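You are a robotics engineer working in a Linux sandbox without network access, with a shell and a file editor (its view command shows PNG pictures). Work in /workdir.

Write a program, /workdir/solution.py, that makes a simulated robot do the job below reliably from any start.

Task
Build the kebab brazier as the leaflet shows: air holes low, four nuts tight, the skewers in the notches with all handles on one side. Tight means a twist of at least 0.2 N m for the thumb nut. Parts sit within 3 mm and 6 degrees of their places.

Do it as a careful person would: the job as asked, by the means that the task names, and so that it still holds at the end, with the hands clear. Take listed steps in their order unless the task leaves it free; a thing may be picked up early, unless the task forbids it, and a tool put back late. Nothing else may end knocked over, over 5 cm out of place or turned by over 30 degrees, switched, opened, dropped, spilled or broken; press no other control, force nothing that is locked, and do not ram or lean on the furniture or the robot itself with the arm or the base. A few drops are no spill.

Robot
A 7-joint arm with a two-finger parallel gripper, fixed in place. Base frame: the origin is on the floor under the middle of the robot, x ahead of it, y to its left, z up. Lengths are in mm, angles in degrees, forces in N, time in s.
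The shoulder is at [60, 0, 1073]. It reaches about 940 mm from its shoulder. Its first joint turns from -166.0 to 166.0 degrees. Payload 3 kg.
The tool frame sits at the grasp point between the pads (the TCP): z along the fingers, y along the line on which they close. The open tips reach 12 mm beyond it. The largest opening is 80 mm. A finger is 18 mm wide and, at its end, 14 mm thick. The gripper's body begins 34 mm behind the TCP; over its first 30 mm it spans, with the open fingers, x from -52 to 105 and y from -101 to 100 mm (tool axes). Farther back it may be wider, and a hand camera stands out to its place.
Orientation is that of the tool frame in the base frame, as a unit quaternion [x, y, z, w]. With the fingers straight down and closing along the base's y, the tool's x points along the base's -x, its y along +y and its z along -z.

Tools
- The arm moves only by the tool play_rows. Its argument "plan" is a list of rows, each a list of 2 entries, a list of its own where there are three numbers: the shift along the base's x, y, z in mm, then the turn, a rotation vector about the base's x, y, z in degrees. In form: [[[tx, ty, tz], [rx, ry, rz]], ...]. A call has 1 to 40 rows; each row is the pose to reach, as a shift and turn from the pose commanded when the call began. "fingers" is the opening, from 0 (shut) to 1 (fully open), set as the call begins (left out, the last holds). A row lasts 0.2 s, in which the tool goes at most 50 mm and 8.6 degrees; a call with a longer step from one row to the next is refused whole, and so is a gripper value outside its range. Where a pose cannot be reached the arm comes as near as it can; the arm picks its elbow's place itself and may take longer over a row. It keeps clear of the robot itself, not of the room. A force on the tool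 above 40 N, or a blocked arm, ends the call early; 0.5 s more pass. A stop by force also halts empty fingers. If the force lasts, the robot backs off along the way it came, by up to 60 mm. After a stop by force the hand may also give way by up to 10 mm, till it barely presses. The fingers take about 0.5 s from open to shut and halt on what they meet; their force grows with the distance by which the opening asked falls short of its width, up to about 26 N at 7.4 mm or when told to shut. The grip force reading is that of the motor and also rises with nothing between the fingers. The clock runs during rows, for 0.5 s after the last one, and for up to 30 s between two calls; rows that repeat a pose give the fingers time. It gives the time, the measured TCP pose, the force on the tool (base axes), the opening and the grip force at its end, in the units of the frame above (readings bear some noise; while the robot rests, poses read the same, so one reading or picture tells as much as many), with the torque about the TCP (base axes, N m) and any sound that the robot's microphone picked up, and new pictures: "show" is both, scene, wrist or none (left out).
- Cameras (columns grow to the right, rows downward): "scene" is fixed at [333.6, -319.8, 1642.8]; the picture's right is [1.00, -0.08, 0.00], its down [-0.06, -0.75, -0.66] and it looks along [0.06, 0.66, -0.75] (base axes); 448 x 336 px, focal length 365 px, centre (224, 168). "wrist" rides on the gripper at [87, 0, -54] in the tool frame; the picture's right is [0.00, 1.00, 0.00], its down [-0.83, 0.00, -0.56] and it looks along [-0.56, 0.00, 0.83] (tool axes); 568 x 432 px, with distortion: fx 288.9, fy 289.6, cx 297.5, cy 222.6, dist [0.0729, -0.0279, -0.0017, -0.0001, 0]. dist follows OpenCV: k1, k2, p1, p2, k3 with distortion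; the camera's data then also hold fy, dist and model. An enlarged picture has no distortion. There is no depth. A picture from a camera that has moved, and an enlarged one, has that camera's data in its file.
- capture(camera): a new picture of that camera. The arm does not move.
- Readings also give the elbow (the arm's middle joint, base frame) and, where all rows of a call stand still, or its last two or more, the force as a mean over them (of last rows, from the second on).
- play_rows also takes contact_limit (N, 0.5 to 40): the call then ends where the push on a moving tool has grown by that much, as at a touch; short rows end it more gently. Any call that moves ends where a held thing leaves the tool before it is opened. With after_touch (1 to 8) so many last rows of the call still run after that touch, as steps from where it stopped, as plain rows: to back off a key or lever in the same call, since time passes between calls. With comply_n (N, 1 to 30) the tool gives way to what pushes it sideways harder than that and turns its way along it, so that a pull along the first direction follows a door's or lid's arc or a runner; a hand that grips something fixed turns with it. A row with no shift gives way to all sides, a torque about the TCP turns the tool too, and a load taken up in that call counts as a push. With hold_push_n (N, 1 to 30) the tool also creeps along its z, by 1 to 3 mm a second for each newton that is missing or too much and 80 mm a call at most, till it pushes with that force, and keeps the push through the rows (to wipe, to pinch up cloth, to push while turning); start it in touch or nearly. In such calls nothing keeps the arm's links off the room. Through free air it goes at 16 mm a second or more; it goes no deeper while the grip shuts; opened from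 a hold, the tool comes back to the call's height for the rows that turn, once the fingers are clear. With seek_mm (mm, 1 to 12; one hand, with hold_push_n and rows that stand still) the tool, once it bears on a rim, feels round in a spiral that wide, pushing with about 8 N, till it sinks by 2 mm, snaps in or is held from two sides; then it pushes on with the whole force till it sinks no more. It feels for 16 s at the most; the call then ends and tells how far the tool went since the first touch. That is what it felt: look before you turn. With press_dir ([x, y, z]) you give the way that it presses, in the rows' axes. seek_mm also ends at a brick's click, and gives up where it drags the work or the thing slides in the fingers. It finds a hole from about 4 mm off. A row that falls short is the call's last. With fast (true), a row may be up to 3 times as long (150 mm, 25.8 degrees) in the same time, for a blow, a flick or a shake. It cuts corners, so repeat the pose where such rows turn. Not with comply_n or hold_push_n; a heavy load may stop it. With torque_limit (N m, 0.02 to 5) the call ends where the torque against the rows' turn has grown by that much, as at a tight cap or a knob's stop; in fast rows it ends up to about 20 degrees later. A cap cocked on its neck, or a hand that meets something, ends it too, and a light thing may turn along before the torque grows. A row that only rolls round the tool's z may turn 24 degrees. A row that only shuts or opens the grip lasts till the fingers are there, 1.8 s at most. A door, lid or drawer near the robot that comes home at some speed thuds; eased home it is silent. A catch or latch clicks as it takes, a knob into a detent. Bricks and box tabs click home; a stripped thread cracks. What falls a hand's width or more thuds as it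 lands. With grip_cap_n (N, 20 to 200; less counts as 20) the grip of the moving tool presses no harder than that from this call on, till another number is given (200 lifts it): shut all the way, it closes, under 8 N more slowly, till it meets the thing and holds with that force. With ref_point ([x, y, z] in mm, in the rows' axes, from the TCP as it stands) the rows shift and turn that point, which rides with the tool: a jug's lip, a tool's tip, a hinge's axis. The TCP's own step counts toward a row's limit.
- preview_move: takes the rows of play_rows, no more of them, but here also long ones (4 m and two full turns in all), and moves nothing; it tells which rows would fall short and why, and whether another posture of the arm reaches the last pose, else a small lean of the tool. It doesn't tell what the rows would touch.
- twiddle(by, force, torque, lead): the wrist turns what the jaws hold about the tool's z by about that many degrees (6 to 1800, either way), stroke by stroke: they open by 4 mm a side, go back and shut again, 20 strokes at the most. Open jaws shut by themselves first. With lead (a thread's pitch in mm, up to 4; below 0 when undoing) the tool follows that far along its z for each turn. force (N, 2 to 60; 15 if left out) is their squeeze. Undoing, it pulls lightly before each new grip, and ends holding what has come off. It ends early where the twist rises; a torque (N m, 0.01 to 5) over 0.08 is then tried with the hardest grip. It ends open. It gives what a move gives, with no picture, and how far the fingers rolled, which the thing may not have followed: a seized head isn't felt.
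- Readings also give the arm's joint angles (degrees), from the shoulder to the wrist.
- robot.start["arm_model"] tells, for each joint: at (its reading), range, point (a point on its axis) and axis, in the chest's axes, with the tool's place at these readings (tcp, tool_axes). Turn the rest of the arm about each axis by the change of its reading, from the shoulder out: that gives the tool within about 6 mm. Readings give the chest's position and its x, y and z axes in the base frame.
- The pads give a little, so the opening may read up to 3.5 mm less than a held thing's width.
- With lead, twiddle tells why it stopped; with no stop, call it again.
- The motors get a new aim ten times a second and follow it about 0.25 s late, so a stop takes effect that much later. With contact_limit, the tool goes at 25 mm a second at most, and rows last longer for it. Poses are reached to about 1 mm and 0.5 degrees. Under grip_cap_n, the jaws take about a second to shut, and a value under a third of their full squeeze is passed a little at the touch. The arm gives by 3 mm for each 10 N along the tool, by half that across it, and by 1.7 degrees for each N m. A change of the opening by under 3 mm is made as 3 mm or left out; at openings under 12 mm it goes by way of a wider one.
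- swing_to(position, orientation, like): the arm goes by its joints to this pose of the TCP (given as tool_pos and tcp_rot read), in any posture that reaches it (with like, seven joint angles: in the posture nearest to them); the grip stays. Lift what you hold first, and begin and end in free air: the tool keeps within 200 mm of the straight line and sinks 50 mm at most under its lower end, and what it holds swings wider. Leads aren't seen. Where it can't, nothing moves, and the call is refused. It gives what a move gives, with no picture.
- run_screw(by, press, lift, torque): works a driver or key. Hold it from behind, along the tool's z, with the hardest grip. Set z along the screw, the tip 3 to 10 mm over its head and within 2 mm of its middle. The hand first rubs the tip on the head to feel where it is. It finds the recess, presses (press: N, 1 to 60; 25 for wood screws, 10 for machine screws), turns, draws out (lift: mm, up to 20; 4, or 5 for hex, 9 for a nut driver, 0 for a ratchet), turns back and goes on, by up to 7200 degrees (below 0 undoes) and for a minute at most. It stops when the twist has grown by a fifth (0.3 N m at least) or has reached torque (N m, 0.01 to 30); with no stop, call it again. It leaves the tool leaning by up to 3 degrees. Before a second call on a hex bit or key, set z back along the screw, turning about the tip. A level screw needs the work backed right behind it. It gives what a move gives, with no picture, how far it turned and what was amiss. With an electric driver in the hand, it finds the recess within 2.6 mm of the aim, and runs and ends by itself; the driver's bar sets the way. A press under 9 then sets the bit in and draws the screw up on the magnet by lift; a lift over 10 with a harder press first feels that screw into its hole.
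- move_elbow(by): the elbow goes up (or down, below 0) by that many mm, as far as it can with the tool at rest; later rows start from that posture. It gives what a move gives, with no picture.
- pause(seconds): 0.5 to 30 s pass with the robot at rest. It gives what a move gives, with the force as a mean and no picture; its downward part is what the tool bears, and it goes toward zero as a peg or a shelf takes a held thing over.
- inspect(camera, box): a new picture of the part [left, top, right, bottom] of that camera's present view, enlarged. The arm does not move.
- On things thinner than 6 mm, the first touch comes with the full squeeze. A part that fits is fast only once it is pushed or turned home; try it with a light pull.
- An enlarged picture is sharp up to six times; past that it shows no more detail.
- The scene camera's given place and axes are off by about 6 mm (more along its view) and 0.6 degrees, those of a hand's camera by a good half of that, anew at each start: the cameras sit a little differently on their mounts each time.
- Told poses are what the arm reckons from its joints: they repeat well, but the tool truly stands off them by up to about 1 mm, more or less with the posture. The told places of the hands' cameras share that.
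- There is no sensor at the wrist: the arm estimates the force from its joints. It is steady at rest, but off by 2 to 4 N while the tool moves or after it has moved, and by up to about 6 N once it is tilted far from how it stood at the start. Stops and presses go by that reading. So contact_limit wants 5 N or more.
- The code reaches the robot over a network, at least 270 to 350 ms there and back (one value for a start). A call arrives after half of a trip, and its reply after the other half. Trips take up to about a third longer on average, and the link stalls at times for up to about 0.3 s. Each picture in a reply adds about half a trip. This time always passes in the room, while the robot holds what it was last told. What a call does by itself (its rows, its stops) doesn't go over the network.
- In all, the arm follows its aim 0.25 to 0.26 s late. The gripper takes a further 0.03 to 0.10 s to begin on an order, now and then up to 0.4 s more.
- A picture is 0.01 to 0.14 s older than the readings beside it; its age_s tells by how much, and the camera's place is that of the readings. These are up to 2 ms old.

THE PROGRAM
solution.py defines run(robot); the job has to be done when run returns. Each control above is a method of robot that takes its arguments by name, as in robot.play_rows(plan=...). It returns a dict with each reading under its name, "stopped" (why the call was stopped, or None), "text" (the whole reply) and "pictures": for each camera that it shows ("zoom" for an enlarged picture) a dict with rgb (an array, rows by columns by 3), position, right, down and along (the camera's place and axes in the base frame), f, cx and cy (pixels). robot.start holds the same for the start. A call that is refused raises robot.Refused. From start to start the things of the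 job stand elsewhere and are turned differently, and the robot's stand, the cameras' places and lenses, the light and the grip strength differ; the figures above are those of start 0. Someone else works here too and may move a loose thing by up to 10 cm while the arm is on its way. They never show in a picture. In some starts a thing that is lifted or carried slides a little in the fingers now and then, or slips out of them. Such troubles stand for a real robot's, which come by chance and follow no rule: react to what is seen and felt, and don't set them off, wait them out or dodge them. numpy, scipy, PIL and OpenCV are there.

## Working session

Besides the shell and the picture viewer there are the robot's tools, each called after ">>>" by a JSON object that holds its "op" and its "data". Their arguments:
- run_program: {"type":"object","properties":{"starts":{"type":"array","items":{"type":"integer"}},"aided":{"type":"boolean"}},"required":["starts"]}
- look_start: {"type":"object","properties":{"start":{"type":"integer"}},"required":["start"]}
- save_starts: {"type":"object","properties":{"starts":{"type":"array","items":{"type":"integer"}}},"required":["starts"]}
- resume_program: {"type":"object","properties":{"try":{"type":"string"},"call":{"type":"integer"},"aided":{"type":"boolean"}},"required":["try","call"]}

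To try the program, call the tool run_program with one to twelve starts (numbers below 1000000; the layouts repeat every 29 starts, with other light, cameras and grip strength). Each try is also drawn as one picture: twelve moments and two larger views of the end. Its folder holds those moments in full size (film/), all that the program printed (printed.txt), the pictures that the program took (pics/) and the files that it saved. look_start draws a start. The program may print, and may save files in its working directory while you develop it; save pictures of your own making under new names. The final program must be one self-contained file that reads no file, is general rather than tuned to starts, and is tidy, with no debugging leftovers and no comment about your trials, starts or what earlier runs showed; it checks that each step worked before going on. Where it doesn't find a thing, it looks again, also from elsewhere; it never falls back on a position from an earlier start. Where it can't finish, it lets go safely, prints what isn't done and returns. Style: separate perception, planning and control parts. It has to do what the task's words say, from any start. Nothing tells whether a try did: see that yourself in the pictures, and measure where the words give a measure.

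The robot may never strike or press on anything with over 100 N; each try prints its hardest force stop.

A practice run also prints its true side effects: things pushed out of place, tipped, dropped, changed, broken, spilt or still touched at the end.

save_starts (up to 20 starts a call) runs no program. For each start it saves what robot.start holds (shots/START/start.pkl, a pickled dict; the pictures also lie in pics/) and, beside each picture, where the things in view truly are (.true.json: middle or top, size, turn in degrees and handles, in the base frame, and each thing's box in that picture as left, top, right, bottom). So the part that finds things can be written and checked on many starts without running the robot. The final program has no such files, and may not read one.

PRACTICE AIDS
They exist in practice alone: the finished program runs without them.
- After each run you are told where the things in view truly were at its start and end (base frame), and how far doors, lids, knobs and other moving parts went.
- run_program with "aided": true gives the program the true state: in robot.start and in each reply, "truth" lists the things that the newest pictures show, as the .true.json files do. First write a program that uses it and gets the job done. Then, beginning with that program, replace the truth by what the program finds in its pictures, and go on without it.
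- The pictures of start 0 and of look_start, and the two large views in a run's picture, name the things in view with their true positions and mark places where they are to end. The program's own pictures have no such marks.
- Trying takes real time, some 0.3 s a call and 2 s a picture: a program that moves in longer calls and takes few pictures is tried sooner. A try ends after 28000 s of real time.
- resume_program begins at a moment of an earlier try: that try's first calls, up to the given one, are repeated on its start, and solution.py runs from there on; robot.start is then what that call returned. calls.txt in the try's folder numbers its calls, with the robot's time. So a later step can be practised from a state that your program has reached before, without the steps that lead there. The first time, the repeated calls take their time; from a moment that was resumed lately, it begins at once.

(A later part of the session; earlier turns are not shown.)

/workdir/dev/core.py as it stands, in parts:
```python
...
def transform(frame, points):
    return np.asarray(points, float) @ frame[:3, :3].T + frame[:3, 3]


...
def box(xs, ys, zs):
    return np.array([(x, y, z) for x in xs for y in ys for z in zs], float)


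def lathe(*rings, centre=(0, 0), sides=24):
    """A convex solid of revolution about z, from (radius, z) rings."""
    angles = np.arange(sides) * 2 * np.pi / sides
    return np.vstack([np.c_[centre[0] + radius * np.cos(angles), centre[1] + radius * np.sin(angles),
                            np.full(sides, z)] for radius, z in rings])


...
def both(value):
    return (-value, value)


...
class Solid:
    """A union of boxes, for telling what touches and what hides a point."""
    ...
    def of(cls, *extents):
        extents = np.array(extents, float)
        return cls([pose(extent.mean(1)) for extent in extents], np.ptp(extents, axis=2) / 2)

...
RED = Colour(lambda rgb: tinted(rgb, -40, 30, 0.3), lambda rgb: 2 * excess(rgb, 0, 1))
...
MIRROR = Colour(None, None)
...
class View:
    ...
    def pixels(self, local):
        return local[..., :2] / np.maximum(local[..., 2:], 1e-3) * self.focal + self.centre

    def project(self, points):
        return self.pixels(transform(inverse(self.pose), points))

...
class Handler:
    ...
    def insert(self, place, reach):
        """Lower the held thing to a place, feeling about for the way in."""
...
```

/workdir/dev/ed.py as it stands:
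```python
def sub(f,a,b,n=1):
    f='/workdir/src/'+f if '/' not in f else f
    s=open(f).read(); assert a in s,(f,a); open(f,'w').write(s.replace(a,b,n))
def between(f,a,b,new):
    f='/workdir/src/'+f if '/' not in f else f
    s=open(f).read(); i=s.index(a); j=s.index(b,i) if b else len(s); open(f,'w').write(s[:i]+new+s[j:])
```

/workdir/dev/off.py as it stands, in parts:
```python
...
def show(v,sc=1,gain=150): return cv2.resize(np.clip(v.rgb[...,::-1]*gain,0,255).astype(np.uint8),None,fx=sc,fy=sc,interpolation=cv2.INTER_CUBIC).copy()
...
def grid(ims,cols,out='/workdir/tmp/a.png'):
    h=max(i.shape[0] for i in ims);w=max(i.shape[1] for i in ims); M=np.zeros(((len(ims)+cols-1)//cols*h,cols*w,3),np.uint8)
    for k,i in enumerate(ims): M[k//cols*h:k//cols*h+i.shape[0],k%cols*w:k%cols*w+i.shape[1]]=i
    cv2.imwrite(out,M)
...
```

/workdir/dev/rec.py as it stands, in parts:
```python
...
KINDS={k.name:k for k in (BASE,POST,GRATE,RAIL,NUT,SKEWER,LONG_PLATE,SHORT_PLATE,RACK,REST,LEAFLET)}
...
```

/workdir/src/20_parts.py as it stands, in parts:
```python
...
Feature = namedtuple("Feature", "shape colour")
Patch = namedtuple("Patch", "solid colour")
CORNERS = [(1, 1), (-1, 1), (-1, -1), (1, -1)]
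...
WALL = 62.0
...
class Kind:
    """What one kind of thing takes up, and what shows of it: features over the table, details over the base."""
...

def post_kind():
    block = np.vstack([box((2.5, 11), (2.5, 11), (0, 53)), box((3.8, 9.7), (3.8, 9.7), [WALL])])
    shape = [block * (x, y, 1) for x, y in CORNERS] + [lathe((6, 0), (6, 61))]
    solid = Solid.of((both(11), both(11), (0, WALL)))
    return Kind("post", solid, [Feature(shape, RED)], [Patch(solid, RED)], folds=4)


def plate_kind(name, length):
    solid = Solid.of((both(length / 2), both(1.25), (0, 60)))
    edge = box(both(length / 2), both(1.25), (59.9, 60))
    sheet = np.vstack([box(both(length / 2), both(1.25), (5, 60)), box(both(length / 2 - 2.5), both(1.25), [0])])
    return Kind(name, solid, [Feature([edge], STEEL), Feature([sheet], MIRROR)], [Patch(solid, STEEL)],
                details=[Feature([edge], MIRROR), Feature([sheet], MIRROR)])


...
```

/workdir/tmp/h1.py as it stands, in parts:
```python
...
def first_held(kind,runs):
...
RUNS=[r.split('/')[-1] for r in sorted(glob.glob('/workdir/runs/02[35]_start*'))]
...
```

```bash
cd /workdir; cat src/70_arm.py src/75_survey.py src/80_handler.py src/90_builder.py
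```

```text
# ----------------------------------------------------------------------------
# Control: the arm and the gripper
# ----------------------------------------------------------------------------

class Arm:
    """Moves to absolute poses and keeps the latest readings."""

    FULL_OPENING = 80.0
    ROW_TIME = 0.2
    MOST_ROWS = 40

    def __init__(self, robot):
        self.robot = robot
        self.kinematics = Kinematics(robot.start)
        self.read(robot.start)
        self.aim = self.pose.copy()

    def read(self, reply):
        self.pose = pose(reply["tool_pos"], Rotation.from_quat(reply["tcp_rot"]).as_matrix())
        self.joints = np.array(reply["joint angles"], float)
        self.opening = reply["opening"]
        self.stopped = reply.get("stopped")

    def order(self, control, aim, **arguments):
        try:
            self.read(control(**arguments))
        except self.robot.Refused as refusal:
            raise Setback(f"the robot refused a move: {refusal}") from refusal
        self.aim = self.pose.copy() if self.stopped or aim is None else aim.copy()

    def swing(self, tool):
        """Go by the joints to a pose; row by row along the same way if the robot finds none."""
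        joints = self.kinematics.solve(tool)
        try:
            self.order(self.robot.swing_to, tool, position=tool[:3, 3].tolist(), like=joints.tolist(),
                       orientation=Rotation.from_matrix(tool[:3, :3]).as_quat().tolist())
        except Setback:
            self.trace(self.kinematics.way(self.joints, joints, 2.5)[1:] + [tool])
        if not self.stopped:
            self.order(self.robot.pause, tool, seconds=0.5)

    def play(self, poses, opening=None, **options):
        if opening is not None:
            options["fingers"] = float(np.clip(opening / self.FULL_OPENING, 0, 1))
        plan = [[(row[:3, 3] - self.aim[:3, 3]).tolist(), rotation_between(self.aim, row).tolist()] for row in poses]
        self.order(self.robot.play_rows, poses[-1], plan=plan, **options)

    def trace(self, poses):
        for first in range(0, len(poses), self.MOST_ROWS):
            self.play(poses[first:first + self.MOST_ROWS])
            if self.stopped:
                break

    def slide(self, tool, speed=120.0, **options):
        """Go straight to a pose, easing in and out."""
        rows = max(distance(self.aim, tool) / (speed * self.ROW_TIME), angle(self.aim, tool) / 5.0, 1.0)
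        rows = min(int(np.ceil(rows)), self.MOST_ROWS - 1)
        shares = 0.5 - 0.5 * np.cos(np.pi * np.arange(1, rows + 1) / rows)
        self.play([blend(self.aim, tool, share) for share in shares] + [tool], **options)

    def set_opening(self, width):
        """A stop by force halts the fingers too, so they are told again."""
        for _ in range(3):
            self.play([self.aim] * 4, opening=width)
            if not self.stopped:
                break

    def twiddle(self, **arguments):
        self.order(self.robot.twiddle, None, **arguments)


class Eye:
    """The camera on the hand."""

    def __init__(self, robot, arm):
        self.robot = robot
        self.arm = arm
        self.lens = View(robot.start["pictures"]["wrist"])
        self.mount = inverse(arm.pose) @ self.lens.told
        self.correction = np.eye(4)
        self.balance = np.ones(3)

    def shoot(self, part=None):
        """A picture, or an enlarged part of it, placed by the tool's own reading."""
        if part is None:
            picture = self.robot.capture(camera="wrist")["pictures"]["wrist"]
        else:
            picture = self.robot.inspect(camera="wrist", box=part)["pictures"]["zoom"]
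        return Shot(dict(picture, position=(self.arm.pose @ self.mount)[:3, 3]), self.arm.pose, self.arm.opening)

    def view(self, shot):
        return View(shot.picture, self.correction, self.balance, finger_solid(shot.opening).at(shot.tool))

    def look(self):
        return self.view(self.shoot())

    def look_closely(self, points, margin=40):
        """A view that is enlarged round those of some points that lie in the picture."""
        whole = self.lens.size
        pixels = self.lens.pixels(transform(inverse(self.arm.pose @ self.mount @ self.correction), points))
        pixels = pixels[np.all((pixels > 10) & (pixels < whole - 10), axis=1)]
        share = np.max((np.ptp(pixels, axis=0) + 2 * margin) / whole) if len(pixels) else 1.0
        if share > 0.85:
            return self.look()
        first = np.clip((pixels.min(0) + pixels.max(0) - whole * share) / 2, 0, whole * (1 - share))
        return self.view(self.shoot(np.r_[first, first + whole * share].astype(int).tolist()))
# ----------------------------------------------------------------------------
# Control: the first look over the table
# ----------------------------------------------------------------------------

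Station = namedtuple("Station", "aside radius yaw pitch")
FIRST_STATIONS = [[Station(aside, 600, 180, 17) for aside in group]
                  for group in ((20, 0, -20), (-45, 45), (70, -70), (-95, 95))]
MAIN_STATIONS = [Station(-46, 610, 180, 17), Station(-20, 480, 180, 25), Station(20, 480, 180, 25),
                 Station(44, 600, 180, 17), Station(24, 720, 335, 22), Station(-24, 720, 335, 22)]
SPARE_STATIONS = [Station(-55, 720, 300, 22), Station(-55, 460, 180, 25), Station(0, 440, 180, 28),
                  Station(55, 460, 180, 25), Station(50, 720, 300, 22), Station(0, 720, 335, 22)]


class Surveyor:
    """Looks the table over, calibrates the hand's camera and builds the scene."""

    HEIGHT = 330.0

    def __init__(self, robot, arm, eye):
        self.robot = robot
        self.arm = arm
        self.eye = eye
        self.kinematics = arm.kinematics

    def visit(self, tools):
        shots = []
        for tool in tools:
            if self.kinematics.solve(tool) is not None:
                self.arm.swing(tool)
                shots.append(self.eye.shoot())
        return shots

    def station_poses(self, stations, centre, height):
        middle = self.kinematics.azimuth(centre)
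        foot = np.r_[self.kinematics.shoulder[:2], height]
        return [downward(foot + radius * heading(middle + aside), middle + aside + yaw, pitch)
                for aside, radius, yaw, pitch in stations]

    def seek_base(self):
        centre = work_centre(self.robot.start["pictures"]["scene"])
        if centre is None:
            centre = np.r_[self.arm.pose[:2, 3], np.mean(TABLE_HEIGHTS)]
        shots = []
        for stations in FIRST_STATIONS:
            shots += self.visit(self.station_poses(stations, centre, self.kinematics.shoulder[2]))
            self.eye.balance = table_balance([shot.picture for shot in shots], centre)
            pads = pad_view(shots, self.eye.balance)
            self.eye.correction = inverse(pads.told) @ pads.pose
            base = find_base([self.eye.view(shot) for shot in shots], centre)
            if base is not None:
                return shots, base
        raise Setback("the base is nowhere to be seen")

    def survey(self):
        if self.arm.opening < Arm.FULL_OPENING - 2:
            self.arm.set_opening(Arm.FULL_OPENING)
        shots, base = self.seek_base()
        centre = base[:3, 3]
        azimuth = self.kinematics.azimuth(centre)
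        shots += self.visit(self.station_poses(MAIN_STATIONS, centre, centre[2] + self.HEIGHT))
        shots += self.visit([downward(centre + (0, 0, 255) + 20 * heading(azimuth + yaw), azimuth + yaw, 14)
                             for yaw in (345, 270, 180, 95)])
        self.eye.balance = table_balance([shot.picture for shot in shots], centre)
        views = [self.eye.view(shot) for shot in shots]
        self.eye.correction, base = calibrate(views, pad_view(shots, self.eye.balance), shots[0], base)
        scene = Scene(max(BASE.twins(base), key=lambda twin: twin[:3, 1] @ heading(azimuth)))
        scene.take_stock(views)
        if scene.missing():
            shots = self.visit(self.station_poses(SPARE_STATIONS, centre, centre[2] + self.HEIGHT))
            scene.take_stock(views + [self.eye.view(shot) for shot in shots])
        return scene
# ----------------------------------------------------------------------------
# Control: taking things and setting them down
# ----------------------------------------------------------------------------

class Handler:
    """Carries out plans, and keeps the scene up to date as it does."""

    LAST_LOOK = 40.0
    HOVER = ROD_TOP + 9
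    SEEN = 0.35
    SEATED = 4.5
    TIGHT = 0.3
    NOTICEABLE = {POST: 2.0, NUT: 1.5, SKEWER: 1.5}
    OFFSETS = [(0, 0), (2.5, 0), (-2.5, 0), (0, 2.5), (0, -2.5)]

    def __init__(self, arm, eye, planner):
        self.arm = arm
        self.eye = eye
        self.planner = planner
        self.scene = planner.scene
        self.held = None
        self.in_hand = np.eye(4)

    @property
    def load(self):
        return NOTHING if self.held is None else self.held.kind.solid.at(self.in_hand)

    def check_hold(self):
        if self.held is not None:
            self.held.pose = self.arm.pose @ self.in_hand
            if self.arm.opening < 1.0:
                thing, self.held = self.held, None
                raise Setback(f"the {thing.kind.name} slipped out", thing.centre)

    def slide(self, tool, speed=120.0, **options):
        self.arm.slide(tool, speed, **options)
        self.check_hold()

    def rise(self):
        aloft = self.planner.aloft(self.arm.aim, self.load)
        if aloft[2, 3] > self.arm.aim[2, 3] + 1:
            self.slide(aloft)

    def travel(self, tool):
        for stop in self.planner.route(self.arm.joints, tool, self.load, self.arm.opening):
            self.arm.swing(stop)
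            self.check_hold()
            if self.arm.stopped:
                raise Setback("the arm was stopped on its way")

    def sight(self, thing, view, search):
        """Update a thing's pose from a picture."""
        fit = track_standing(self.scene, thing, [view], search, self.load.at(self.arm.pose))
        if fit.support < self.SEEN or fit.count < 15:
            raise Setback(f"the {thing.kind.name} is not where it was", thing.centre)
        self.scene.move(thing, fit.pose)

    def grasp(self, plan):
        thing, grip = plan.thing, plan.grip
        twin = inverse(thing.pose) @ plan.pick.frame
        self.travel(self.planner.aloft(plan.pick.tool, thing.kind.solid.at(inverse(grip.tool))))
        self.sight(thing, self.eye.look(), 7)
        self.slide(shift(z=self.LAST_LOOK) @ thing.pose @ twin @ grip.tool, opening=plan.pick.opening)
        self.sight(thing, self.eye.look(), 3)
        tool = thing.pose @ twin @ grip.tool
        self.slide(shift(z=self.LAST_LOOK - 10) @ tool)
        self.slide(tool, 40, contact_limit=8)
        if distance(self.arm.pose, tool) > 4:
            raise Setback(f"the hand did not get round the {thing.kind.name}", thing.centre)
        if self.arm.stopped:
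            self.slide(shift(z=1.5) @ self.arm.aim)
        self.arm.set_opening(0)
        if not 0.6 * grip.width - 0.5 < self.arm.opening < grip.width + 2.5:
            self.arm.set_opening(plan.pick.opening)
            raise Setback(f"the fingers did not close on the {thing.kind.name}", thing.centre)
        miss = transform(inverse(self.arm.pose), tool[:3, 3])
        self.in_hand = shift(miss[0], 0, miss[2]) @ inverse(grip.tool)

    def lift(self, thing):
        self.scene.things.remove(thing)
        self.held, thing.carrier = thing, None
        self.slide(shift(z=22) @ self.arm.aim, 40)
        self.rise()

    def watch_load(self):
        """Take note of how the held thing lies between the pads; gives by how many degrees it has swung."""
        kind, corners = self.held.kind, np.vstack(self.load.corners())
        if kind in (GRATE, RAIL):
            view = self.eye.look()
        else:
            view = self.eye.look_closely(transform(self.arm.pose, corners[corners[:, 0] > -15] if kind in PLATES else corners))
        fit = track_held(self.scene, self.held, view, self.arm.pose)
        seen = inverse(self.arm.pose) @ fit.pose
        swing = rotation_between(self.in_hand, seen)[1]
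        change = max(np.linalg.norm((seen @ inverse(self.in_hand))[:3, 3]), abs(swing) / 1.4)
        if fit.support < 0.5 or fit.count < 15 or change < self.NOTICEABLE.get(kind, 0.0):
            return 0.0
        self.in_hand = seen
        self.check_hold()
        return swing

    def watch_base(self, view):
        """Where the base seems to stand from here."""
        base = self.scene.base
        fit = track_base(self.scene, view, self.load.at(self.arm.pose))
        if fit.tried > 60 and fit.support < 0.2:
            raise Setback("the base is not where it was", base.centre)
        if fit.count < 40 or fit.support < 0.6:
            return base.pose
        if distance(fit.pose, base.pose) > 1.8 or angle(fit.pose, base.pose) > 0.6:
            self.scene.move(base, fit.pose)
        return fit.pose

    def hover(self, place, offset):
        """Hold the thing just over a place, moved along the tool's x and y; gives the tool's pose down there."""
        tool = place @ inverse(self.in_hand)
        tool = pose(offset[0] * np.cross(UP, tool[:3, 1]) + offset[1] * tool[:3, 1]) @ tool
        self.slide(shift(z=self.scene.table + self.HOVER - lowest(self.load.at(tool))) @ tool)
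        return tool

    def lower(self, tool, push):
        """Go down till the held thing meets something; gives how far over the goal that was."""
        self.slide(shift(z=-2.5) @ tool, 30, contact_limit=push)
        return self.arm.pose[2, 3] - tool[2, 3]

    def enter(self, tool):
        """Start a plate into its slots. An end that catches only swings it, too lightly to be felt."""
        self.lower(shift(z=WALL - 7) @ tool, 6)
        return self.watch_load()

    def insert(self, place, reach):
        """Lower the held thing to a place, feeling about for the way in."""
        offsets, offset = iter(self.OFFSETS), np.zeros(2)
        for _ in range(len(self.OFFSETS) + 2):
            self.hover(place, offset)
            self.watch_load()
            tool = self.hover(place, offset)
            swing = self.enter(tool) if self.held.kind in PLATES else 0.0
            if abs(swing) > 2.5:
                offset = offset - (2.0 * np.sign(swing), 0)
            elif self.lower(tool, 6) < reach or self.lower(tool, 11) < reach:
                return
            else:
                offset = np.array(next(offsets, (0, 0)))
            self.slide(shift(z=self.scene.table + self.HOVER - lowest(self.load.at(self.arm.aim))) @ self.arm.aim)
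        raise Setback(f"the {self.held.kind.name} does not go in")

    def deliver(self, plan):
        thing, carrier, place = self.held, plan.carrier, plan.place.frame
        self.travel(self.planner.aloft(plan.place.tool, self.load))
        if carrier is self.scene.base:
            seat = inverse(carrier.pose) @ place
            place = self.watch_base(self.eye.look()) @ seat
        self.insert(place, NUT_TRAVEL + 3 if thing.kind is NUT and carrier is self.scene.base else self.SEATED)
        self.held = None
        thing.pose, thing.carrier = place, carrier
        self.scene.things.append(thing)
        self.arm.set_opening(plan.place.opening)

    def tighten(self, nut, twin):
        """Screw a nut down from where it lies on its rod's thread."""
        tight = nut.pose @ twin
        height = NUT_TRAVEL
        for _ in range(7):
            self.slide(shift(z=max(height, 1.0)) @ tight, 40)
            self.arm.twiddle(by=min(1800, 360 * (max(height, 1.0) + 1.3)), lead=1, torque=self.TIGHT)
            height = self.arm.pose[2, 3] - tight[2, 3]
            tight = pose(tight[:3, 3], downward((0, 0, 0), yaw_of(self.arm.pose))[:3, :3])
            if "torque" in (self.arm.stopped or ""):
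                self.arm.twiddle(by=90, lead=1, torque=1.5 * self.TIGHT)
                return
        raise Setback("a nut does not come tight")

    def inspect(self, thing):
        """Check that a thing has stayed where it was let go of."""
        fit = track_standing(self.scene, thing, [self.eye.look()], 6 if thing.kind is SKEWER else 4)
        if fit.support < self.SEEN:
            raise Setback(f"the {thing.kind.name} did not stay in place", thing.centre)
        if thing.carrier is None:
            thing.pose = fit.pose
        elif thing.kind in (GRATE, SKEWER) and distance(fit.pose, thing.pose) > 2.2:
            thing.pose, thing.carrier = fit.pose, None
            raise Setback(f"the {thing.kind.name} lies off its place")

    def tow(self, plan):
        pull = pose(plan.place.tool[:3, 3] - plan.pick.tool[:3, 3])
        start = self.arm.pose
        self.slide(pull @ self.arm.aim, 20, contact_limit=20)
        self.scene.move(plan.carrier, pose((self.arm.pose - start)[:3, 3] * (1, 1, 0)) @ plan.carrier.pose)
        self.arm.set_opening(plan.place.opening)
        self.rise()

    def carry_out(self, plan):
        self.grasp(plan)
        if plan.carrier is not None and plan.carrier.kind is RACK:
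            return self.tow(plan)
        self.lift(plan.thing)
        self.deliver(plan)
        if plan.thing.kind is NUT and plan.carrier is not None:
            self.tighten(plan.thing, plan.grip.tool)
        self.rise()
        self.inspect(plan.thing)
# ----------------------------------------------------------------------------
# The job
# ----------------------------------------------------------------------------

class Builder:
    PATIENCE = 8

    def __init__(self, robot):
        self.arm = Arm(robot)
        self.eye = Eye(robot, self.arm)
        self.surveyor = Surveyor(robot, self.arm, self.eye)
        self.scene = self.surveyor.survey()
        self.planner = Planner(self.arm.kinematics, self.scene)
        self.handler = Handler(self.arm, self.eye, self.planner)

    def recover(self, setback):
        if self.handler.held is not None:
            raise setback
        self.handler.rise()
        if setback.place is not None:
            self.scene.review(self.look_round(setback.place), setback.place)

    def look_round(self, place):
        kinematics, views = self.arm.kinematics, []
        azimuth = kinematics.azimuth(place)
        centre = np.r_[place[:2], self.scene.table] - max(kinematics.radius(place) - 720, 0) * heading(azimuth)
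        for yaw in (345, 270, 180, 95):
            tool = downward(centre + (0, 0, 240) + 20 * heading(azimuth + yaw), azimuth + yaw, 14)
            if kinematics.solve(tool) is not None:
                self.handler.travel(tool)
                if self.arm.opening < Arm.FULL_OPENING - 2:
                    self.arm.set_opening(Arm.FULL_OPENING)
                views.append(self.eye.look())
        return views

    def do_step(self, kind):
        setbacks = 0
        while self.planner.free_seats(kind):
            try:
                plan = self.planner.next_move(kind)
                if plan is None:
                    setbacks = self.PATIENCE
                    raise Setback(f"no {kind.name} can be taken")
                self.handler.carry_out(plan)
            except Setback as setback:
                setbacks += 1
                if setbacks > self.PATIENCE:
                    raise
                self.recover(setback)

    def build(self):
        for kind in STEPS:
            self.do_step(kind)


def run(robot):
    try:
        Builder(robot).build()
    except Setback as setback:
        print("Not done:", setback)
```

```bash
cd /workdir; cat dev/tail_log.py dev/tail_resume.py dev/rec.py dev/tail_notight.py tmp/v1.py dev/ed.py; cat tmp/g2.py tmp/h1.py
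```

```text
import pickle, time, traceback, sys
LOG=open('out.txt','w'); REC=dict(shots=[],events=[]); G={}
np.set_printoptions(suppress=True,precision=1,linewidth=220)
def P(*a): print('%4.0f'%G.get('clock',0),*a,file=LOG,flush=True)
NAMES={'post':'corner post','rail':'notched rail','grate':'coal grate','skewer':'short skewer','long plate':'long plate','short plate':'short plate','nut':'thumb nut'}
def terr(kind,frame):
    T=[t for t in G.get('truth') or [] if t['name']==NAMES.get(kind.name)]
    if not T: return ''
    c=transform(frame,kind.middle); t=min(T,key=lambda t:np.linalg.norm(c-t['centre']))
    return 'ERR %s yaw %.1f tilt %.0f/%s'%(c-t['centre'],wrap(yaw_of(frame)-t['yaw']-(90 if kind is SKEWER else 0),360/kind.folds),tilt_of(frame),t.get('tilt'))
def six(a,b):
    d=inverse(a)@b; return np.r_[d[:3,3],rotation_between(np.eye(4),d)]
class Spy:
    def __init__(s,r): s.r=r; s.start=r.start; s.Refused=r.Refused; s.n=0
    def __getattr__(s,name):
        f=getattr(s.r,name)
        def call(**k):
            s.n+=1; rep=f(**k); G['clock']=rep.get('clock',G.get('clock',0)); G['n']=s.n; G['rep']=rep
            if name in('capture','inspect'): G['truth']=rep.get('truth')
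            if name=='twiddle': P('  twiddle',k,'rolled',rep.get('fingers rolled'),'z %.1f'%(rep['tool_pos'][2]-740),rep['stopped'])
            elif rep.get('stopped') and 'contact_limit' not in k: P('  STOP',name,rep['stopped'],np.array(rep['tool_pos']))
            if 'thud' in rep['text'] or 'crack' in rep['text']: P('  SOUND',[l for l in rep['text'].split('\n') if 'thud' in l or 'crack' in l])
            return rep
        return call
def wrapm(cls,name,before=None,after=None):
    f=getattr(cls,name) if isinstance(cls,type) else globals()[name]
    def g(*a,**k):
        if before: before(*a,**k)
        r=f(*a,**k)
        if after: after(r,*a,**k)
        return r
    if isinstance(cls,type): setattr(cls,name,g)
    else: globals()[name]=g
def snap(sc): return [(t.kind.name,t.pose.copy(),t.carrier and t.carrier.kind.name) for t in sc.things]
def ev(what,thing,fit,sc=None,**k): REC['events'].append(dict(what=what,shot=len(REC['shots'])-1,kind=thing.kind.name,guess=thing.pose.copy(),fit=tuple(fit),scene=sc and snap(sc),**k))
def gd(g): return '(x%d z%d y%d r%d p%d)'%(g.tool[0,3],g.tool[2,3],round(yaw_of(g.tool)),round(np.degrees(np.arcsin(g.tool[2,1]))),round(np.degrees(np.arcsin(g.tool[2,0]))))
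def on_shot(r,eye,*a):
    G['eye']=eye; REC['shots'].append(dict(n=G['n'],pic={k:v for k,v in r.picture.items() if k!='rgb'},tool=r.tool,opening=r.opening,truth=G.get('truth')))
def on_plan(h,p):
    pickle.dump(dict(things=snap(h.scene),ground=h.scene.ground,table=h.scene.table,corr=h.eye.correction,bal=h.eye.balance,mount=h.eye.mount),open('state%d.pkl'%G['n'],'wb'))
    Bi=inverse(h.scene.base.pose)
    P('PLAN #%d'%G['n'],p.thing.kind.name,transform(Bi,p.thing.pose[:3,3]).round(),'->',p.carrier and p.carrier.kind.name,transform(Bi,p.place.frame[:3,3]).round(),gd(p.grip),'cost %.0f'%p.cost,'open',p.pick.opening,p.place.opening)
wrapm(Eye,'shoot',after=on_shot)
wrapm(Handler,'carry_out',before=on_plan)
wrapm(None,'track_standing',after=lambda r,sc,t,v,s,held=None:(ev('standing',t,r,sc,held=held and (held.frames,held.halves)),P('  see #%d'%G['n'],t.kind.name,'%d/%d'%r[1:],six(t.pose,r.pose)[[0,1,2,5]],terr(t.kind,r.pose))))
wrapm(None,'track_base',after=lambda r,sc,v,held:(ev('base',sc.base,r,sc,held=(held.frames,held.halves)),P('  base #%d'%G['n'],'%d/%d'%r[1:],six(sc.base.pose,r.pose)[[0,1,5]])))
wrapm(None,'track_held',after=lambda r,sc,t,v,tool,*a:(ev('held',t,r),P('  held #%d'%G['n'],'%d/%d'%r[1:],six(tool,r.pose@inverse(t.pose)@tool),terr(t.kind,r.pose))))
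wrapm(Handler,'inspect',before=lambda h,t:P('  inspect',terr(t.kind,t.pose)))
wrapm(Handler,'lower',after=lambda r,h,tool,push:P('  lower',push,'gap %.1f'%r,'F',np.array(G['rep']['wrist_force']),'o',h.arm.opening,(h.arm.stopped or '')[:30]))
wrapm(Handler,'grasp',after=lambda r,h,p:P('  grasped',h.arm.opening))
wrapm(Builder,'recover',before=lambda b,s:P('SETBACK #%d'%G['n'],s,s.place),after=lambda r,b,s:P('  missing',[k.name for k in b.scene.missing()]))
def final_report(sc,T):
    Bi=inverse(sc.base.pose); out=[]
    for kind in STEPS:
        for t in T or []:
            if t['name']==NAMES[kind.name]:
                c=transform(Bi,t['centre']); e=min((c-transform(s,kind.middle) for s in SEATS[kind]),key=np.linalg.norm); out.append('%s %.1f t%s'%(kind.name[:5],np.linalg.norm(e),t.get('tilt')))
    P('FINAL',out)
plain_run=run
def run(robot):
    t0=time.process_time()
    try: plain_run(Spy(robot))
    except Exception: P(traceback.format_exc()); raise
    finally:
        P('END cpu %.0f'%(time.process_time()-t0))
        if 'eye' in G: REC.update(corr=G['eye'].correction,bal=G['eye'].balance)
        REC['start']={k:v for k,v in robot.start.items()}; pickle.dump(REC,open('rec.pkl','wb'))
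import glob,os
def restore(robot,run_dir,call):
    st=pickle.load(open(f'/workdir/runs/{run_dir}/state{call}.pkl','rb')); start=pickle.load(open(f'/workdir/runs/{run_dir}/rec.pkl','rb'))['start']
    robot.start=dict(start,**robot.start); robot.n=call
    robot.start['arm_model']=start['arm_model']; robot.start['pictures']=start['pictures']
    KINDS={k.name:k for k in (BASE,POST,GRATE,RAIL,NUT,SKEWER,LONG_PLATE,SHORT_PLATE,RACK,REST,LEAFLET)}
    def survey(self):
        th=[Thing(KINDS[k],p) for k,p,c in st['things']]; sc=Scene(th[0].pose); sc.things=th; sc.base=th[0]; sc.ground=st['ground']; sc.table=st['table']
        for t,(k,p,c) in zip(th,st['things']): t.carrier=c and [u for u in th if u.kind.name==c][0]
        for t,extra in zip(th,st.get('extra',[])): t.__dict__.update(extra)
        self.eye.correction,self.eye.balance,self.eye.mount=st['corr'],st['bal'],st['mount'] if np.size(st['mount'])==16 else pose(st['mount'],(inverse(Arm(type('R',(),dict(start=start))).pose)@View(start['pictures']['wrist']).told)[:3,:3])
        return sc
    Surveyor.survey=survey
import sys; sys.path.insert(0,'/workdir/dev')
from off import *
from PIL import Image
KINDS={k.name:k for k in (BASE,POST,GRATE,RAIL,NUT,SKEWER,LONG_PLATE,SHORT_PLATE,RACK,REST,LEAFLET)}
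NAMES['nut']='thumb nut'
class Rec:
    def __init__(s,run):
        s.dir=f'/workdir/runs/{run}'; s.d=pickle.load(open(s.dir+'/rec.pkl','rb')); s.shots={x['n']:x for x in s.d['shots']}; s.events=s.d['events']
        for e in s.events: e['n']=s.d['shots'][e['shot']]['n']
    def shot(s,n):
        import glob
        x=s.shots[n]; F=sorted((g for g in glob.glob(s.dir+'/pics/*.png') if '/000_' not in g),key=lambda g:int(g.split('/')[-1].split('_')[0])); f=F[len(F)-len(s.shots)+list(s.shots).index(n)]
        return Shot(dict(x['pic'],rgb=np.array(Image.open(f).convert('RGB'))),x['tool'],x['opening'])
    def view(s,n):
        x=s.shot(n); return View(x.picture,s.d['corr'],s.d['bal'],finger_solid(x.opening).at(x.tool))
    def scene(s,e):
        th=[Thing(KINDS[k],p) for k,p,c in e['scene']]; sc=Scene(th[0].pose); sc.things=th; sc.base=th[0]
        for t,(k,p,c) in zip(th,e['scene']): t.carrier=c and [u for u in th if u.kind.name==c][0]
        return sc
def _tighten(self,nut,twin): nut.pose=shift(z=NUT_TRAVEL)@nut.pose
Handler.tighten=_tighten
import sys; sys.path.insert(0,'/workdir/dev')
from rec import *
ims=[]
args=sys.argv[1:]; r=int(args[0]); sc=float(args[1]); cols=int(args[2]); pt=eval(args[3])
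for a in args[4:]:
    run,ns=a.split(':'); R=Rec(run)
    for n in map(int,ns.split(',')):
        v=R.view(n); sc=float(args[1]) if abs(v.focal[0]-289)<5 else 1; im=show(v,sc)
        for e in R.events:
            if e['n']==n and r>=0:
                for f in KINDS[e['kind']].features: draw(im,v,[f],e['fit'][0],sc)
        if pt and abs(v.focal[0]-289)<5: im=crop(im,v,transform(R.shots[n]['tool'],pt),abs(r),sc)
        cv2.putText(im,run[-2:]+' %d'%n,(5,20),0,.7,(0,255,255),2); ims.append(im)
grid(ims,cols)
def sub(f,a,b,n=1):
    f='/workdir/src/'+f if '/' not in f else f
    s=open(f).read(); assert a in s,(f,a); open(f,'w').write(s.replace(a,b,n))
def between(f,a,b,new):
    f='/workdir/src/'+f if '/' not in f else f
    s=open(f).read(); i=s.index(a); j=s.index(b,i) if b else len(s); open(f,'w').write(s[:i]+new+s[j:])
import sys; sys.path.insert(0,'/workdir/dev')
from rec import *
import core
def six(a,b):
    d=inverse(a)@b; return np.r_[d[:3,3],rotation_between(np.eye(4),d)]
kind=sys.argv[1]; K=KINDS[kind]; ims=[]
for run in sys.argv[2:]:
    R=Rec(run); ih=None
    for e in R.events:
        if e['kind']!=kind: continue
        v=R.view(e['n']); tool=R.shots[e['n']]['tool']; tr=R.shots[e['n']]['truth'] or []
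        if e['what']=='standing':
            ih=None; sc=R.scene(e); th=min(sc.of_kind(K),key=lambda t:distance(t.pose,e['guess'])); th.pose=e['guess']; f=track_standing(sc,th,[v],5); d=six(th.pose,f.pose)
        elif e['what']=='held':
            if ih is None: ih=inverse(tool)@e['guess']
            P=tool@ih; piv=inverse(ih)
            fs=[fit_pose([v],K.details,tool@shift(z=sl)@turn(y=sw)@ih,(1.5,.5,2,.5,3,.5),3,piv) for sw,sl in((0,0),(-4,2),(4,2))]; f=max(fs,key=lambda f:f.count); d=six(tool,f.pose@piv)
        else:
            sc=R.scene(e); th=min(sc.of_kind(K),key=lambda t:distance(t.pose,e['guess']))
            f=fit_pose([v],K.details,th.pose,(3,3,0,0,0,1.5),4,pose(K.middle),sc.solid(th).grown(-1)); d=six(th.pose,f.pose)
        print(run[-7:],e['n'],e['what'],'%d/%d'%f[1:],d.round(1),'ERR',terr(K,f.pose,tr))
        if e['what']!='standing' and len(ims)<6: ims.append(draw(show(v,1,300),v,K.details,f.pose))
grid(ims,3)
import sys; sys.path.insert(0,'/workdir/dev')
from rec import *
import glob
def first_held(kind,runs):
    out=[]
    for run in runs:
        R=Rec(run); fresh=False; ih=None
        for e in R.events:
            if e['kind']!=kind: continue
            if e['what']=='standing': ih=None; continue
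            if e['what']!='held': continue
            tool=R.shots[e['n']]['tool']
            if ih is None: ih=inverse(tool)@e['guess']; fresh=True
            v=R.view(e['n'])
            if fresh and (abs(v.focal[0]-289)>15 or kind in('rail','coal grate')): out.append((run,e['n'],v,tool,ih,R.shots[e['n']]['truth'])); fresh=False
    return out
RUNS=[r.split('/')[-1] for r in sorted(glob.glob('/workdir/runs/02[35]_start*'))]
if __name__=='__main__':
    D=first_held('post',RUNS); print(len(D)); ims=[]
    for run,n,v,tool,ih,tr in D[::9]:
        print(run,n,v.focal,v.project(np.vstack(POST.solid.at(tool@ih).corners()))[:,1].round())
        ims.append(draw(show(v,1,260),v,POST.features,tool@ih))
    grid(ims[:6],3)
```

```bash
cd /workdir; cat tmp/h2.py; cat dev/off.py; ls runs | tail -30
```

```text
from h1 import *
def six(a,b):
    d=inverse(a)@b; return np.r_[d[:3,3],rotation_between(np.eye(4),d)]
D=first_held('post',RUNS)[::2]
def feats(p):
    w,c,i0,i1,ch,hub=p
    block=np.vstack([box((2.5,w),(2.5,w),(c,ch)),box((2.5+c,w-c),(2.5+c,w-c),[0]),box((i0,i1),(i0,i1),[62])])
    return [Feature([block*(x,y,1) for x,y in CORNERS]+[lathe((hub,0),(hub,61))],RED),Feature([box((i0,i1),(i0,i1),[62])*(x,y,1) for x,y in CORNERS],MIRROR)]
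def run(p,verbose=False):
    tot=n=0; S=[]
    for r,k,v,tool,ih,tr in D:
        F=feats(p); f=fit_pose([v],F,tool@ih,(.5,.2,.5,.1,.8,.2),2,inverse(ih))
        ed,t=match_outline(v,F,f.pose,4); er=edge_errors(v,inverse(v.pose)@f.pose,ed); tot+=np.log1p(er**2).sum(); n+=len(er)
        S.append(np.r_[six(tool,f.pose@inverse(ih)),transform(inverse(tool@ih),f.pose[:3,3])[0],f.support])
    S=np.array(S)
    if verbose: print('mean',S.mean(0),'\nsd  ',S.std(0),'\nmax ',np.abs(S).max(0))
    return tot/n+0.05*(S[:,4].mean()**2+S[:,2].mean()**2)
p=np.array([11,1,3.8,9.7,53,6.]); best=run(p,True); print(best)
for step in (1,.5):
  for i,s in list(enumerate((.1,.5,.3,.3,2,.2)))*2:
    for sg in(1,-1):
        q=p.copy(); q[i]+=sg*s*step; c=run(q)
        if c<best: best,p=c,q; break
print(p,best); run(p,True)
grid([draw(show(v,1,260),v,feats(p),fit_pose([v],feats(p),tool@ih,(.5,.2,.5,.1,.8,.2),2,inverse(ih)).pose) for r,k,v,tool,ih,tr in D[::9][:3]],3)
import sys,pickle,json,time; sys.path.insert(0,'/workdir/dev')
from core import *
np.set_printoptions(suppress=True,precision=2,linewidth=220)
def load(run):
    d=pickle.load(open(f'/workdir/runs/{run}/log.pkl','rb'))
    if isinstance(d,list): return {l['name']:l for l in d},None
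    return {l['name']:l for l in d['L']},d['start']
HE2=pickle.load(open('/workdir/tmp/HE2.pkl','rb'))
def show(v,sc=1,gain=150): return cv2.resize(np.clip(v.rgb[...,::-1]*gain,0,255).astype(np.uint8),None,fx=sc,fy=sc,interpolation=cv2.INTER_CUBIC).copy()
def draw(img,v,features,frame,sc=1,col=(0,255,0),others=NOTHING):
    for f in features:
        _,px,_=outline(v,f.shape,frame,others,3/sc)
        for p in (px+.5)*sc-.5: cv2.circle(img,tuple(int(round(c*16)) for c in p),6,col,-1,cv2.LINE_AA,4)
    return img
def grid(ims,cols,out='/workdir/tmp/a.png'):
    h=max(i.shape[0] for i in ims);w=max(i.shape[1] for i in ims); M=np.zeros(((len(ims)+cols-1)//cols*h,cols*w,3),np.uint8)
    for k,i in enumerate(ims): M[k//cols*h:k//cols*h+i.shape[0],k%cols*w:k%cols*w+i.shape[1]]=i
    cv2.imwrite(out,M)
NAMES={'post':'corner post','rail':'notched rail','grate':'coal grate','skewer':'short skewer','long plate':'long plate','short plate':'short plate'}
def terr(kind,frame,truth):
    c=transform(frame,kind.middle); T=[t for t in truth if t['name']==NAMES.get(kind.name)]
    if not T: return None
    t=min(T,key=lambda t:np.linalg.norm(c-t['centre']))
    return np.r_[c-t['centre'],wrap(yaw_of(frame)-t['yaw']-(90 if kind is SKEWER else 0),360/max(kind.folds,1))]
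def mkshot(l): return Shot(dict(l['pic'],position=transform(l['tool'],(87,0,-54.4))),l['tool'],l['opening'])
def survey(s):
    import os
    D,st=load(f'008_start{s}')
    names=[n for n in D if n[:2]=='sv' and 'z' not in n or n[:3]=='cal']
    shots=[mkshot(D[n]) for n in names]
    c=work_centre(st['pictures']['scene']); c[2]=750
    bal=table_balance([x.picture for x in shots[:5]],c)
    pads=pad_view(shots,bal); first=inverse(pads.told)@pads.pose
    vs=[View(x.picture,first,bal,finger_solid(x.opening).at(x.tool)) for x in shots]
    b=level_pose(*HE2[s][2][:2],740,HE2[s][2][3])
    corr,B=calibrate(vs,pads,shots[0],b)
    return vs,corr,bal,B,st
def crop(im,v,p,r,sc=1):
    u=((v.project(p)+.5)*sc).astype(int); r=int(r*sc); im=cv2.copyMakeBorder(im,r,r,r,r,0); u=np.clip(u,0,np.array(im.shape[1::-1])-2*r); return im[u[1]:u[1]+2*r,u[0]:u[0]+2*r]
def replay(run):
    d=pickle.load(open(f'/workdir/runs/{run}/survey.pkl','rb')); shots=[Shot(*s) for s in d['shots']]; st=d['start']
    c=work_centre(st['pictures']['scene']); bal=table_balance([x.picture for x in shots[:3]],c)
    pads=pad_view(shots[:3],bal); first=inverse(pads.told)@pads.pose
    V=lambda x,bal:View(x.picture,first,bal,finger_solid(x.opening).at(x.tool))
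    b=find_base([V(x,bal) for x in shots[:3]],c); shots=shots[:13]
    bal=table_balance([x.picture for x in shots],b[:3,3]); vs=[V(x,bal) for x in shots]
    corr,B=calibrate(vs,pad_view(shots,bal),shots[0],b)
    return vs,corr,bal,max(BASE.twins(B),key=lambda t:t[:2,1]@B[:2,3]),st
019_start11
019_start12
019_start13
019_start14
019_start15
019_start16
019_start17
019_start18
019_start19
020_start0
020_start2
020_start5
020_start8
021_start2
022_start8
023_start0
023_start1
023_start10
023_start2
023_start5
023_start8
024_start8
025_start0
025_start10
025_start11
025_start15
025_start18
025_start3
025_start5
025_start7
```

```bash
cd /workdir; cat > tmp/e.py <<'E'
import sys; sys.path.insert(0,'/workdir/dev')
from ed import *
between('20_parts.py','def post_kind','def plate_kind','''def post_kind():
    tops = [box((3.5, 9.7), (3.5, 9.7), [WALL]) * (x, y, 1) for x, y in CORNERS]
    block = np.vstack([box((5, 8.45), (5, 8.45), [0]), box((2.5, 10.95), (2.5, 10.95), (2.5, 59)), tops[0]])
    sides = Feature([block * (x, y, 1) for x, y in CORNERS] + [lathe((5.7, 0), (5.7, 61))], RED)
    solid = Solid.of((both(11), both(11), (0, WALL)))
    return Kind("post", solid, [sides], [Patch(solid, RED)], folds=4, details=[sides, Feature(tops, MIRROR)])


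''')
sub('70_arm.py','''        """A view that is enlarged round those of some points that lie in the picture."""
''','''        """A view that is enlarged round some points."""
''')
sub('70_arm.py','''        pixels = pixels[np.all((pixels > 10) & (pixels < whole - 10), axis=1)]
        share = np.max((np.ptp(pixels, axis=0) + 2 * margin) / whole) if len(pixels) else 1.0
''','''        pixels = np.clip(pixels, margin, whole - margin)
        share = np.max((np.ptp(pixels, axis=0) + 2 * margin) / whole)
''')
E
python3 tmp/e.py; python3 dev/build.py dev/tail_log.py dev/tail_notight.py
cat > tmp/h3.py <<'E'
from h1 import *
ims=[]
for kind in ('long plate','short plate'):
    D=first_held(kind,[r for r in RUNS if r[:3]=='025']); print(len(D))
    for run,n,v,tool,ih,tr in D[:8]:
        im=show(v,1,170); K=KINDS[kind]; L=K.size[0]/2
        P=tool@ih; s=1 if transform(ih,(L,0,0))[0]>0 else -1
        px=v.project(transform(P,[(s*L,0,60),(s*L,0,5),(s*(L-2.5),0,0)])); print(run,n,v.focal[0],px.round().tolist(),transform(ih,(s*L,0,60)))
        for p in px: cv2.line(im,(int(p[0])-90,int(p[1])),(int(p[0])-60,int(p[1])),(0,255,0),1)
        c=int(px[0,0]); im=im[:,max(c-110,0):c+110].copy(); cv2.putText(im,run[-2:]+' %d'%n,(5,20),0,.7,(0,255,255),2); ims.append(im)
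grid(ims,8)
E
cd tmp; python3 h3.py
```

```text
built 1920 lines
13
025_start0 134 1380.2 [[304.0, 194.0], [259.0, 141.0], [257.0, 184.0]] [81.09  0.   -5.72]
025_start0 169 978.9 [[298.0, 193.0], [261.0, 33.0], [258.0, 63.0]] [ 79.68   0.   -13.76]
025_start10 152 1024.3 [[294.0, 282.0], [269.0, 136.0], [268.0, 161.0]] [80.87  0.   -5.54]
025_start10 174 787.8 [[294.0, 315.0], [271.0, 107.0], [269.0, 126.0]] [ 80.63  -0.   -12.97]
025_start11 146 1079.2 [[273.0, 272.0], [315.0, 140.0], [317.0, 170.0]] [81.08  0.   -5.6 ]
025_start11 168 1065.2 [[271.0, 275.0], [313.0, 139.0], [315.0, 168.0]] [80.79  0.   -5.77]
025_start18 208 898.8 [[283.0, 256.0], [278.0, 75.0], [277.0, 100.0]] [ 79.93  -0.   -13.17]
025_start3 135 1116.8 [[297.0, 269.0], [262.0, 146.0], [261.0, 177.0]] [81.21  0.   -5.63]
6
025_start11 239 654.5 [[280.0, 345.0], [294.0, 101.0], [295.0, 104.0]] [48.03 -0.   -4.1 ]
025_start11 267 653.3 [[279.0, 343.0], [293.0, 99.0], [294.0, 101.0]] [48.12 -0.   -4.3 ]
025_start5 229 653.5 [[287.0, 345.0], [284.0, 100.0], [284.0, 104.0]] [47.84 -0.   -3.61]
025_start5 252 653.5 [[288.0, 344.0], [285.0, 99.0], [285.0, 103.0]] [47.96 -0.   -3.61]
025_start7 179 695.0 [[281.0, 338.0], [296.0, 106.0], [297.0, 109.0]] [47.79  0.   -3.98]
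025_start7 201 695.0 [[280.0, 339.0], [295.0, 106.0], [296.0, 109.0]] [47.98  0.   -4.09]
```

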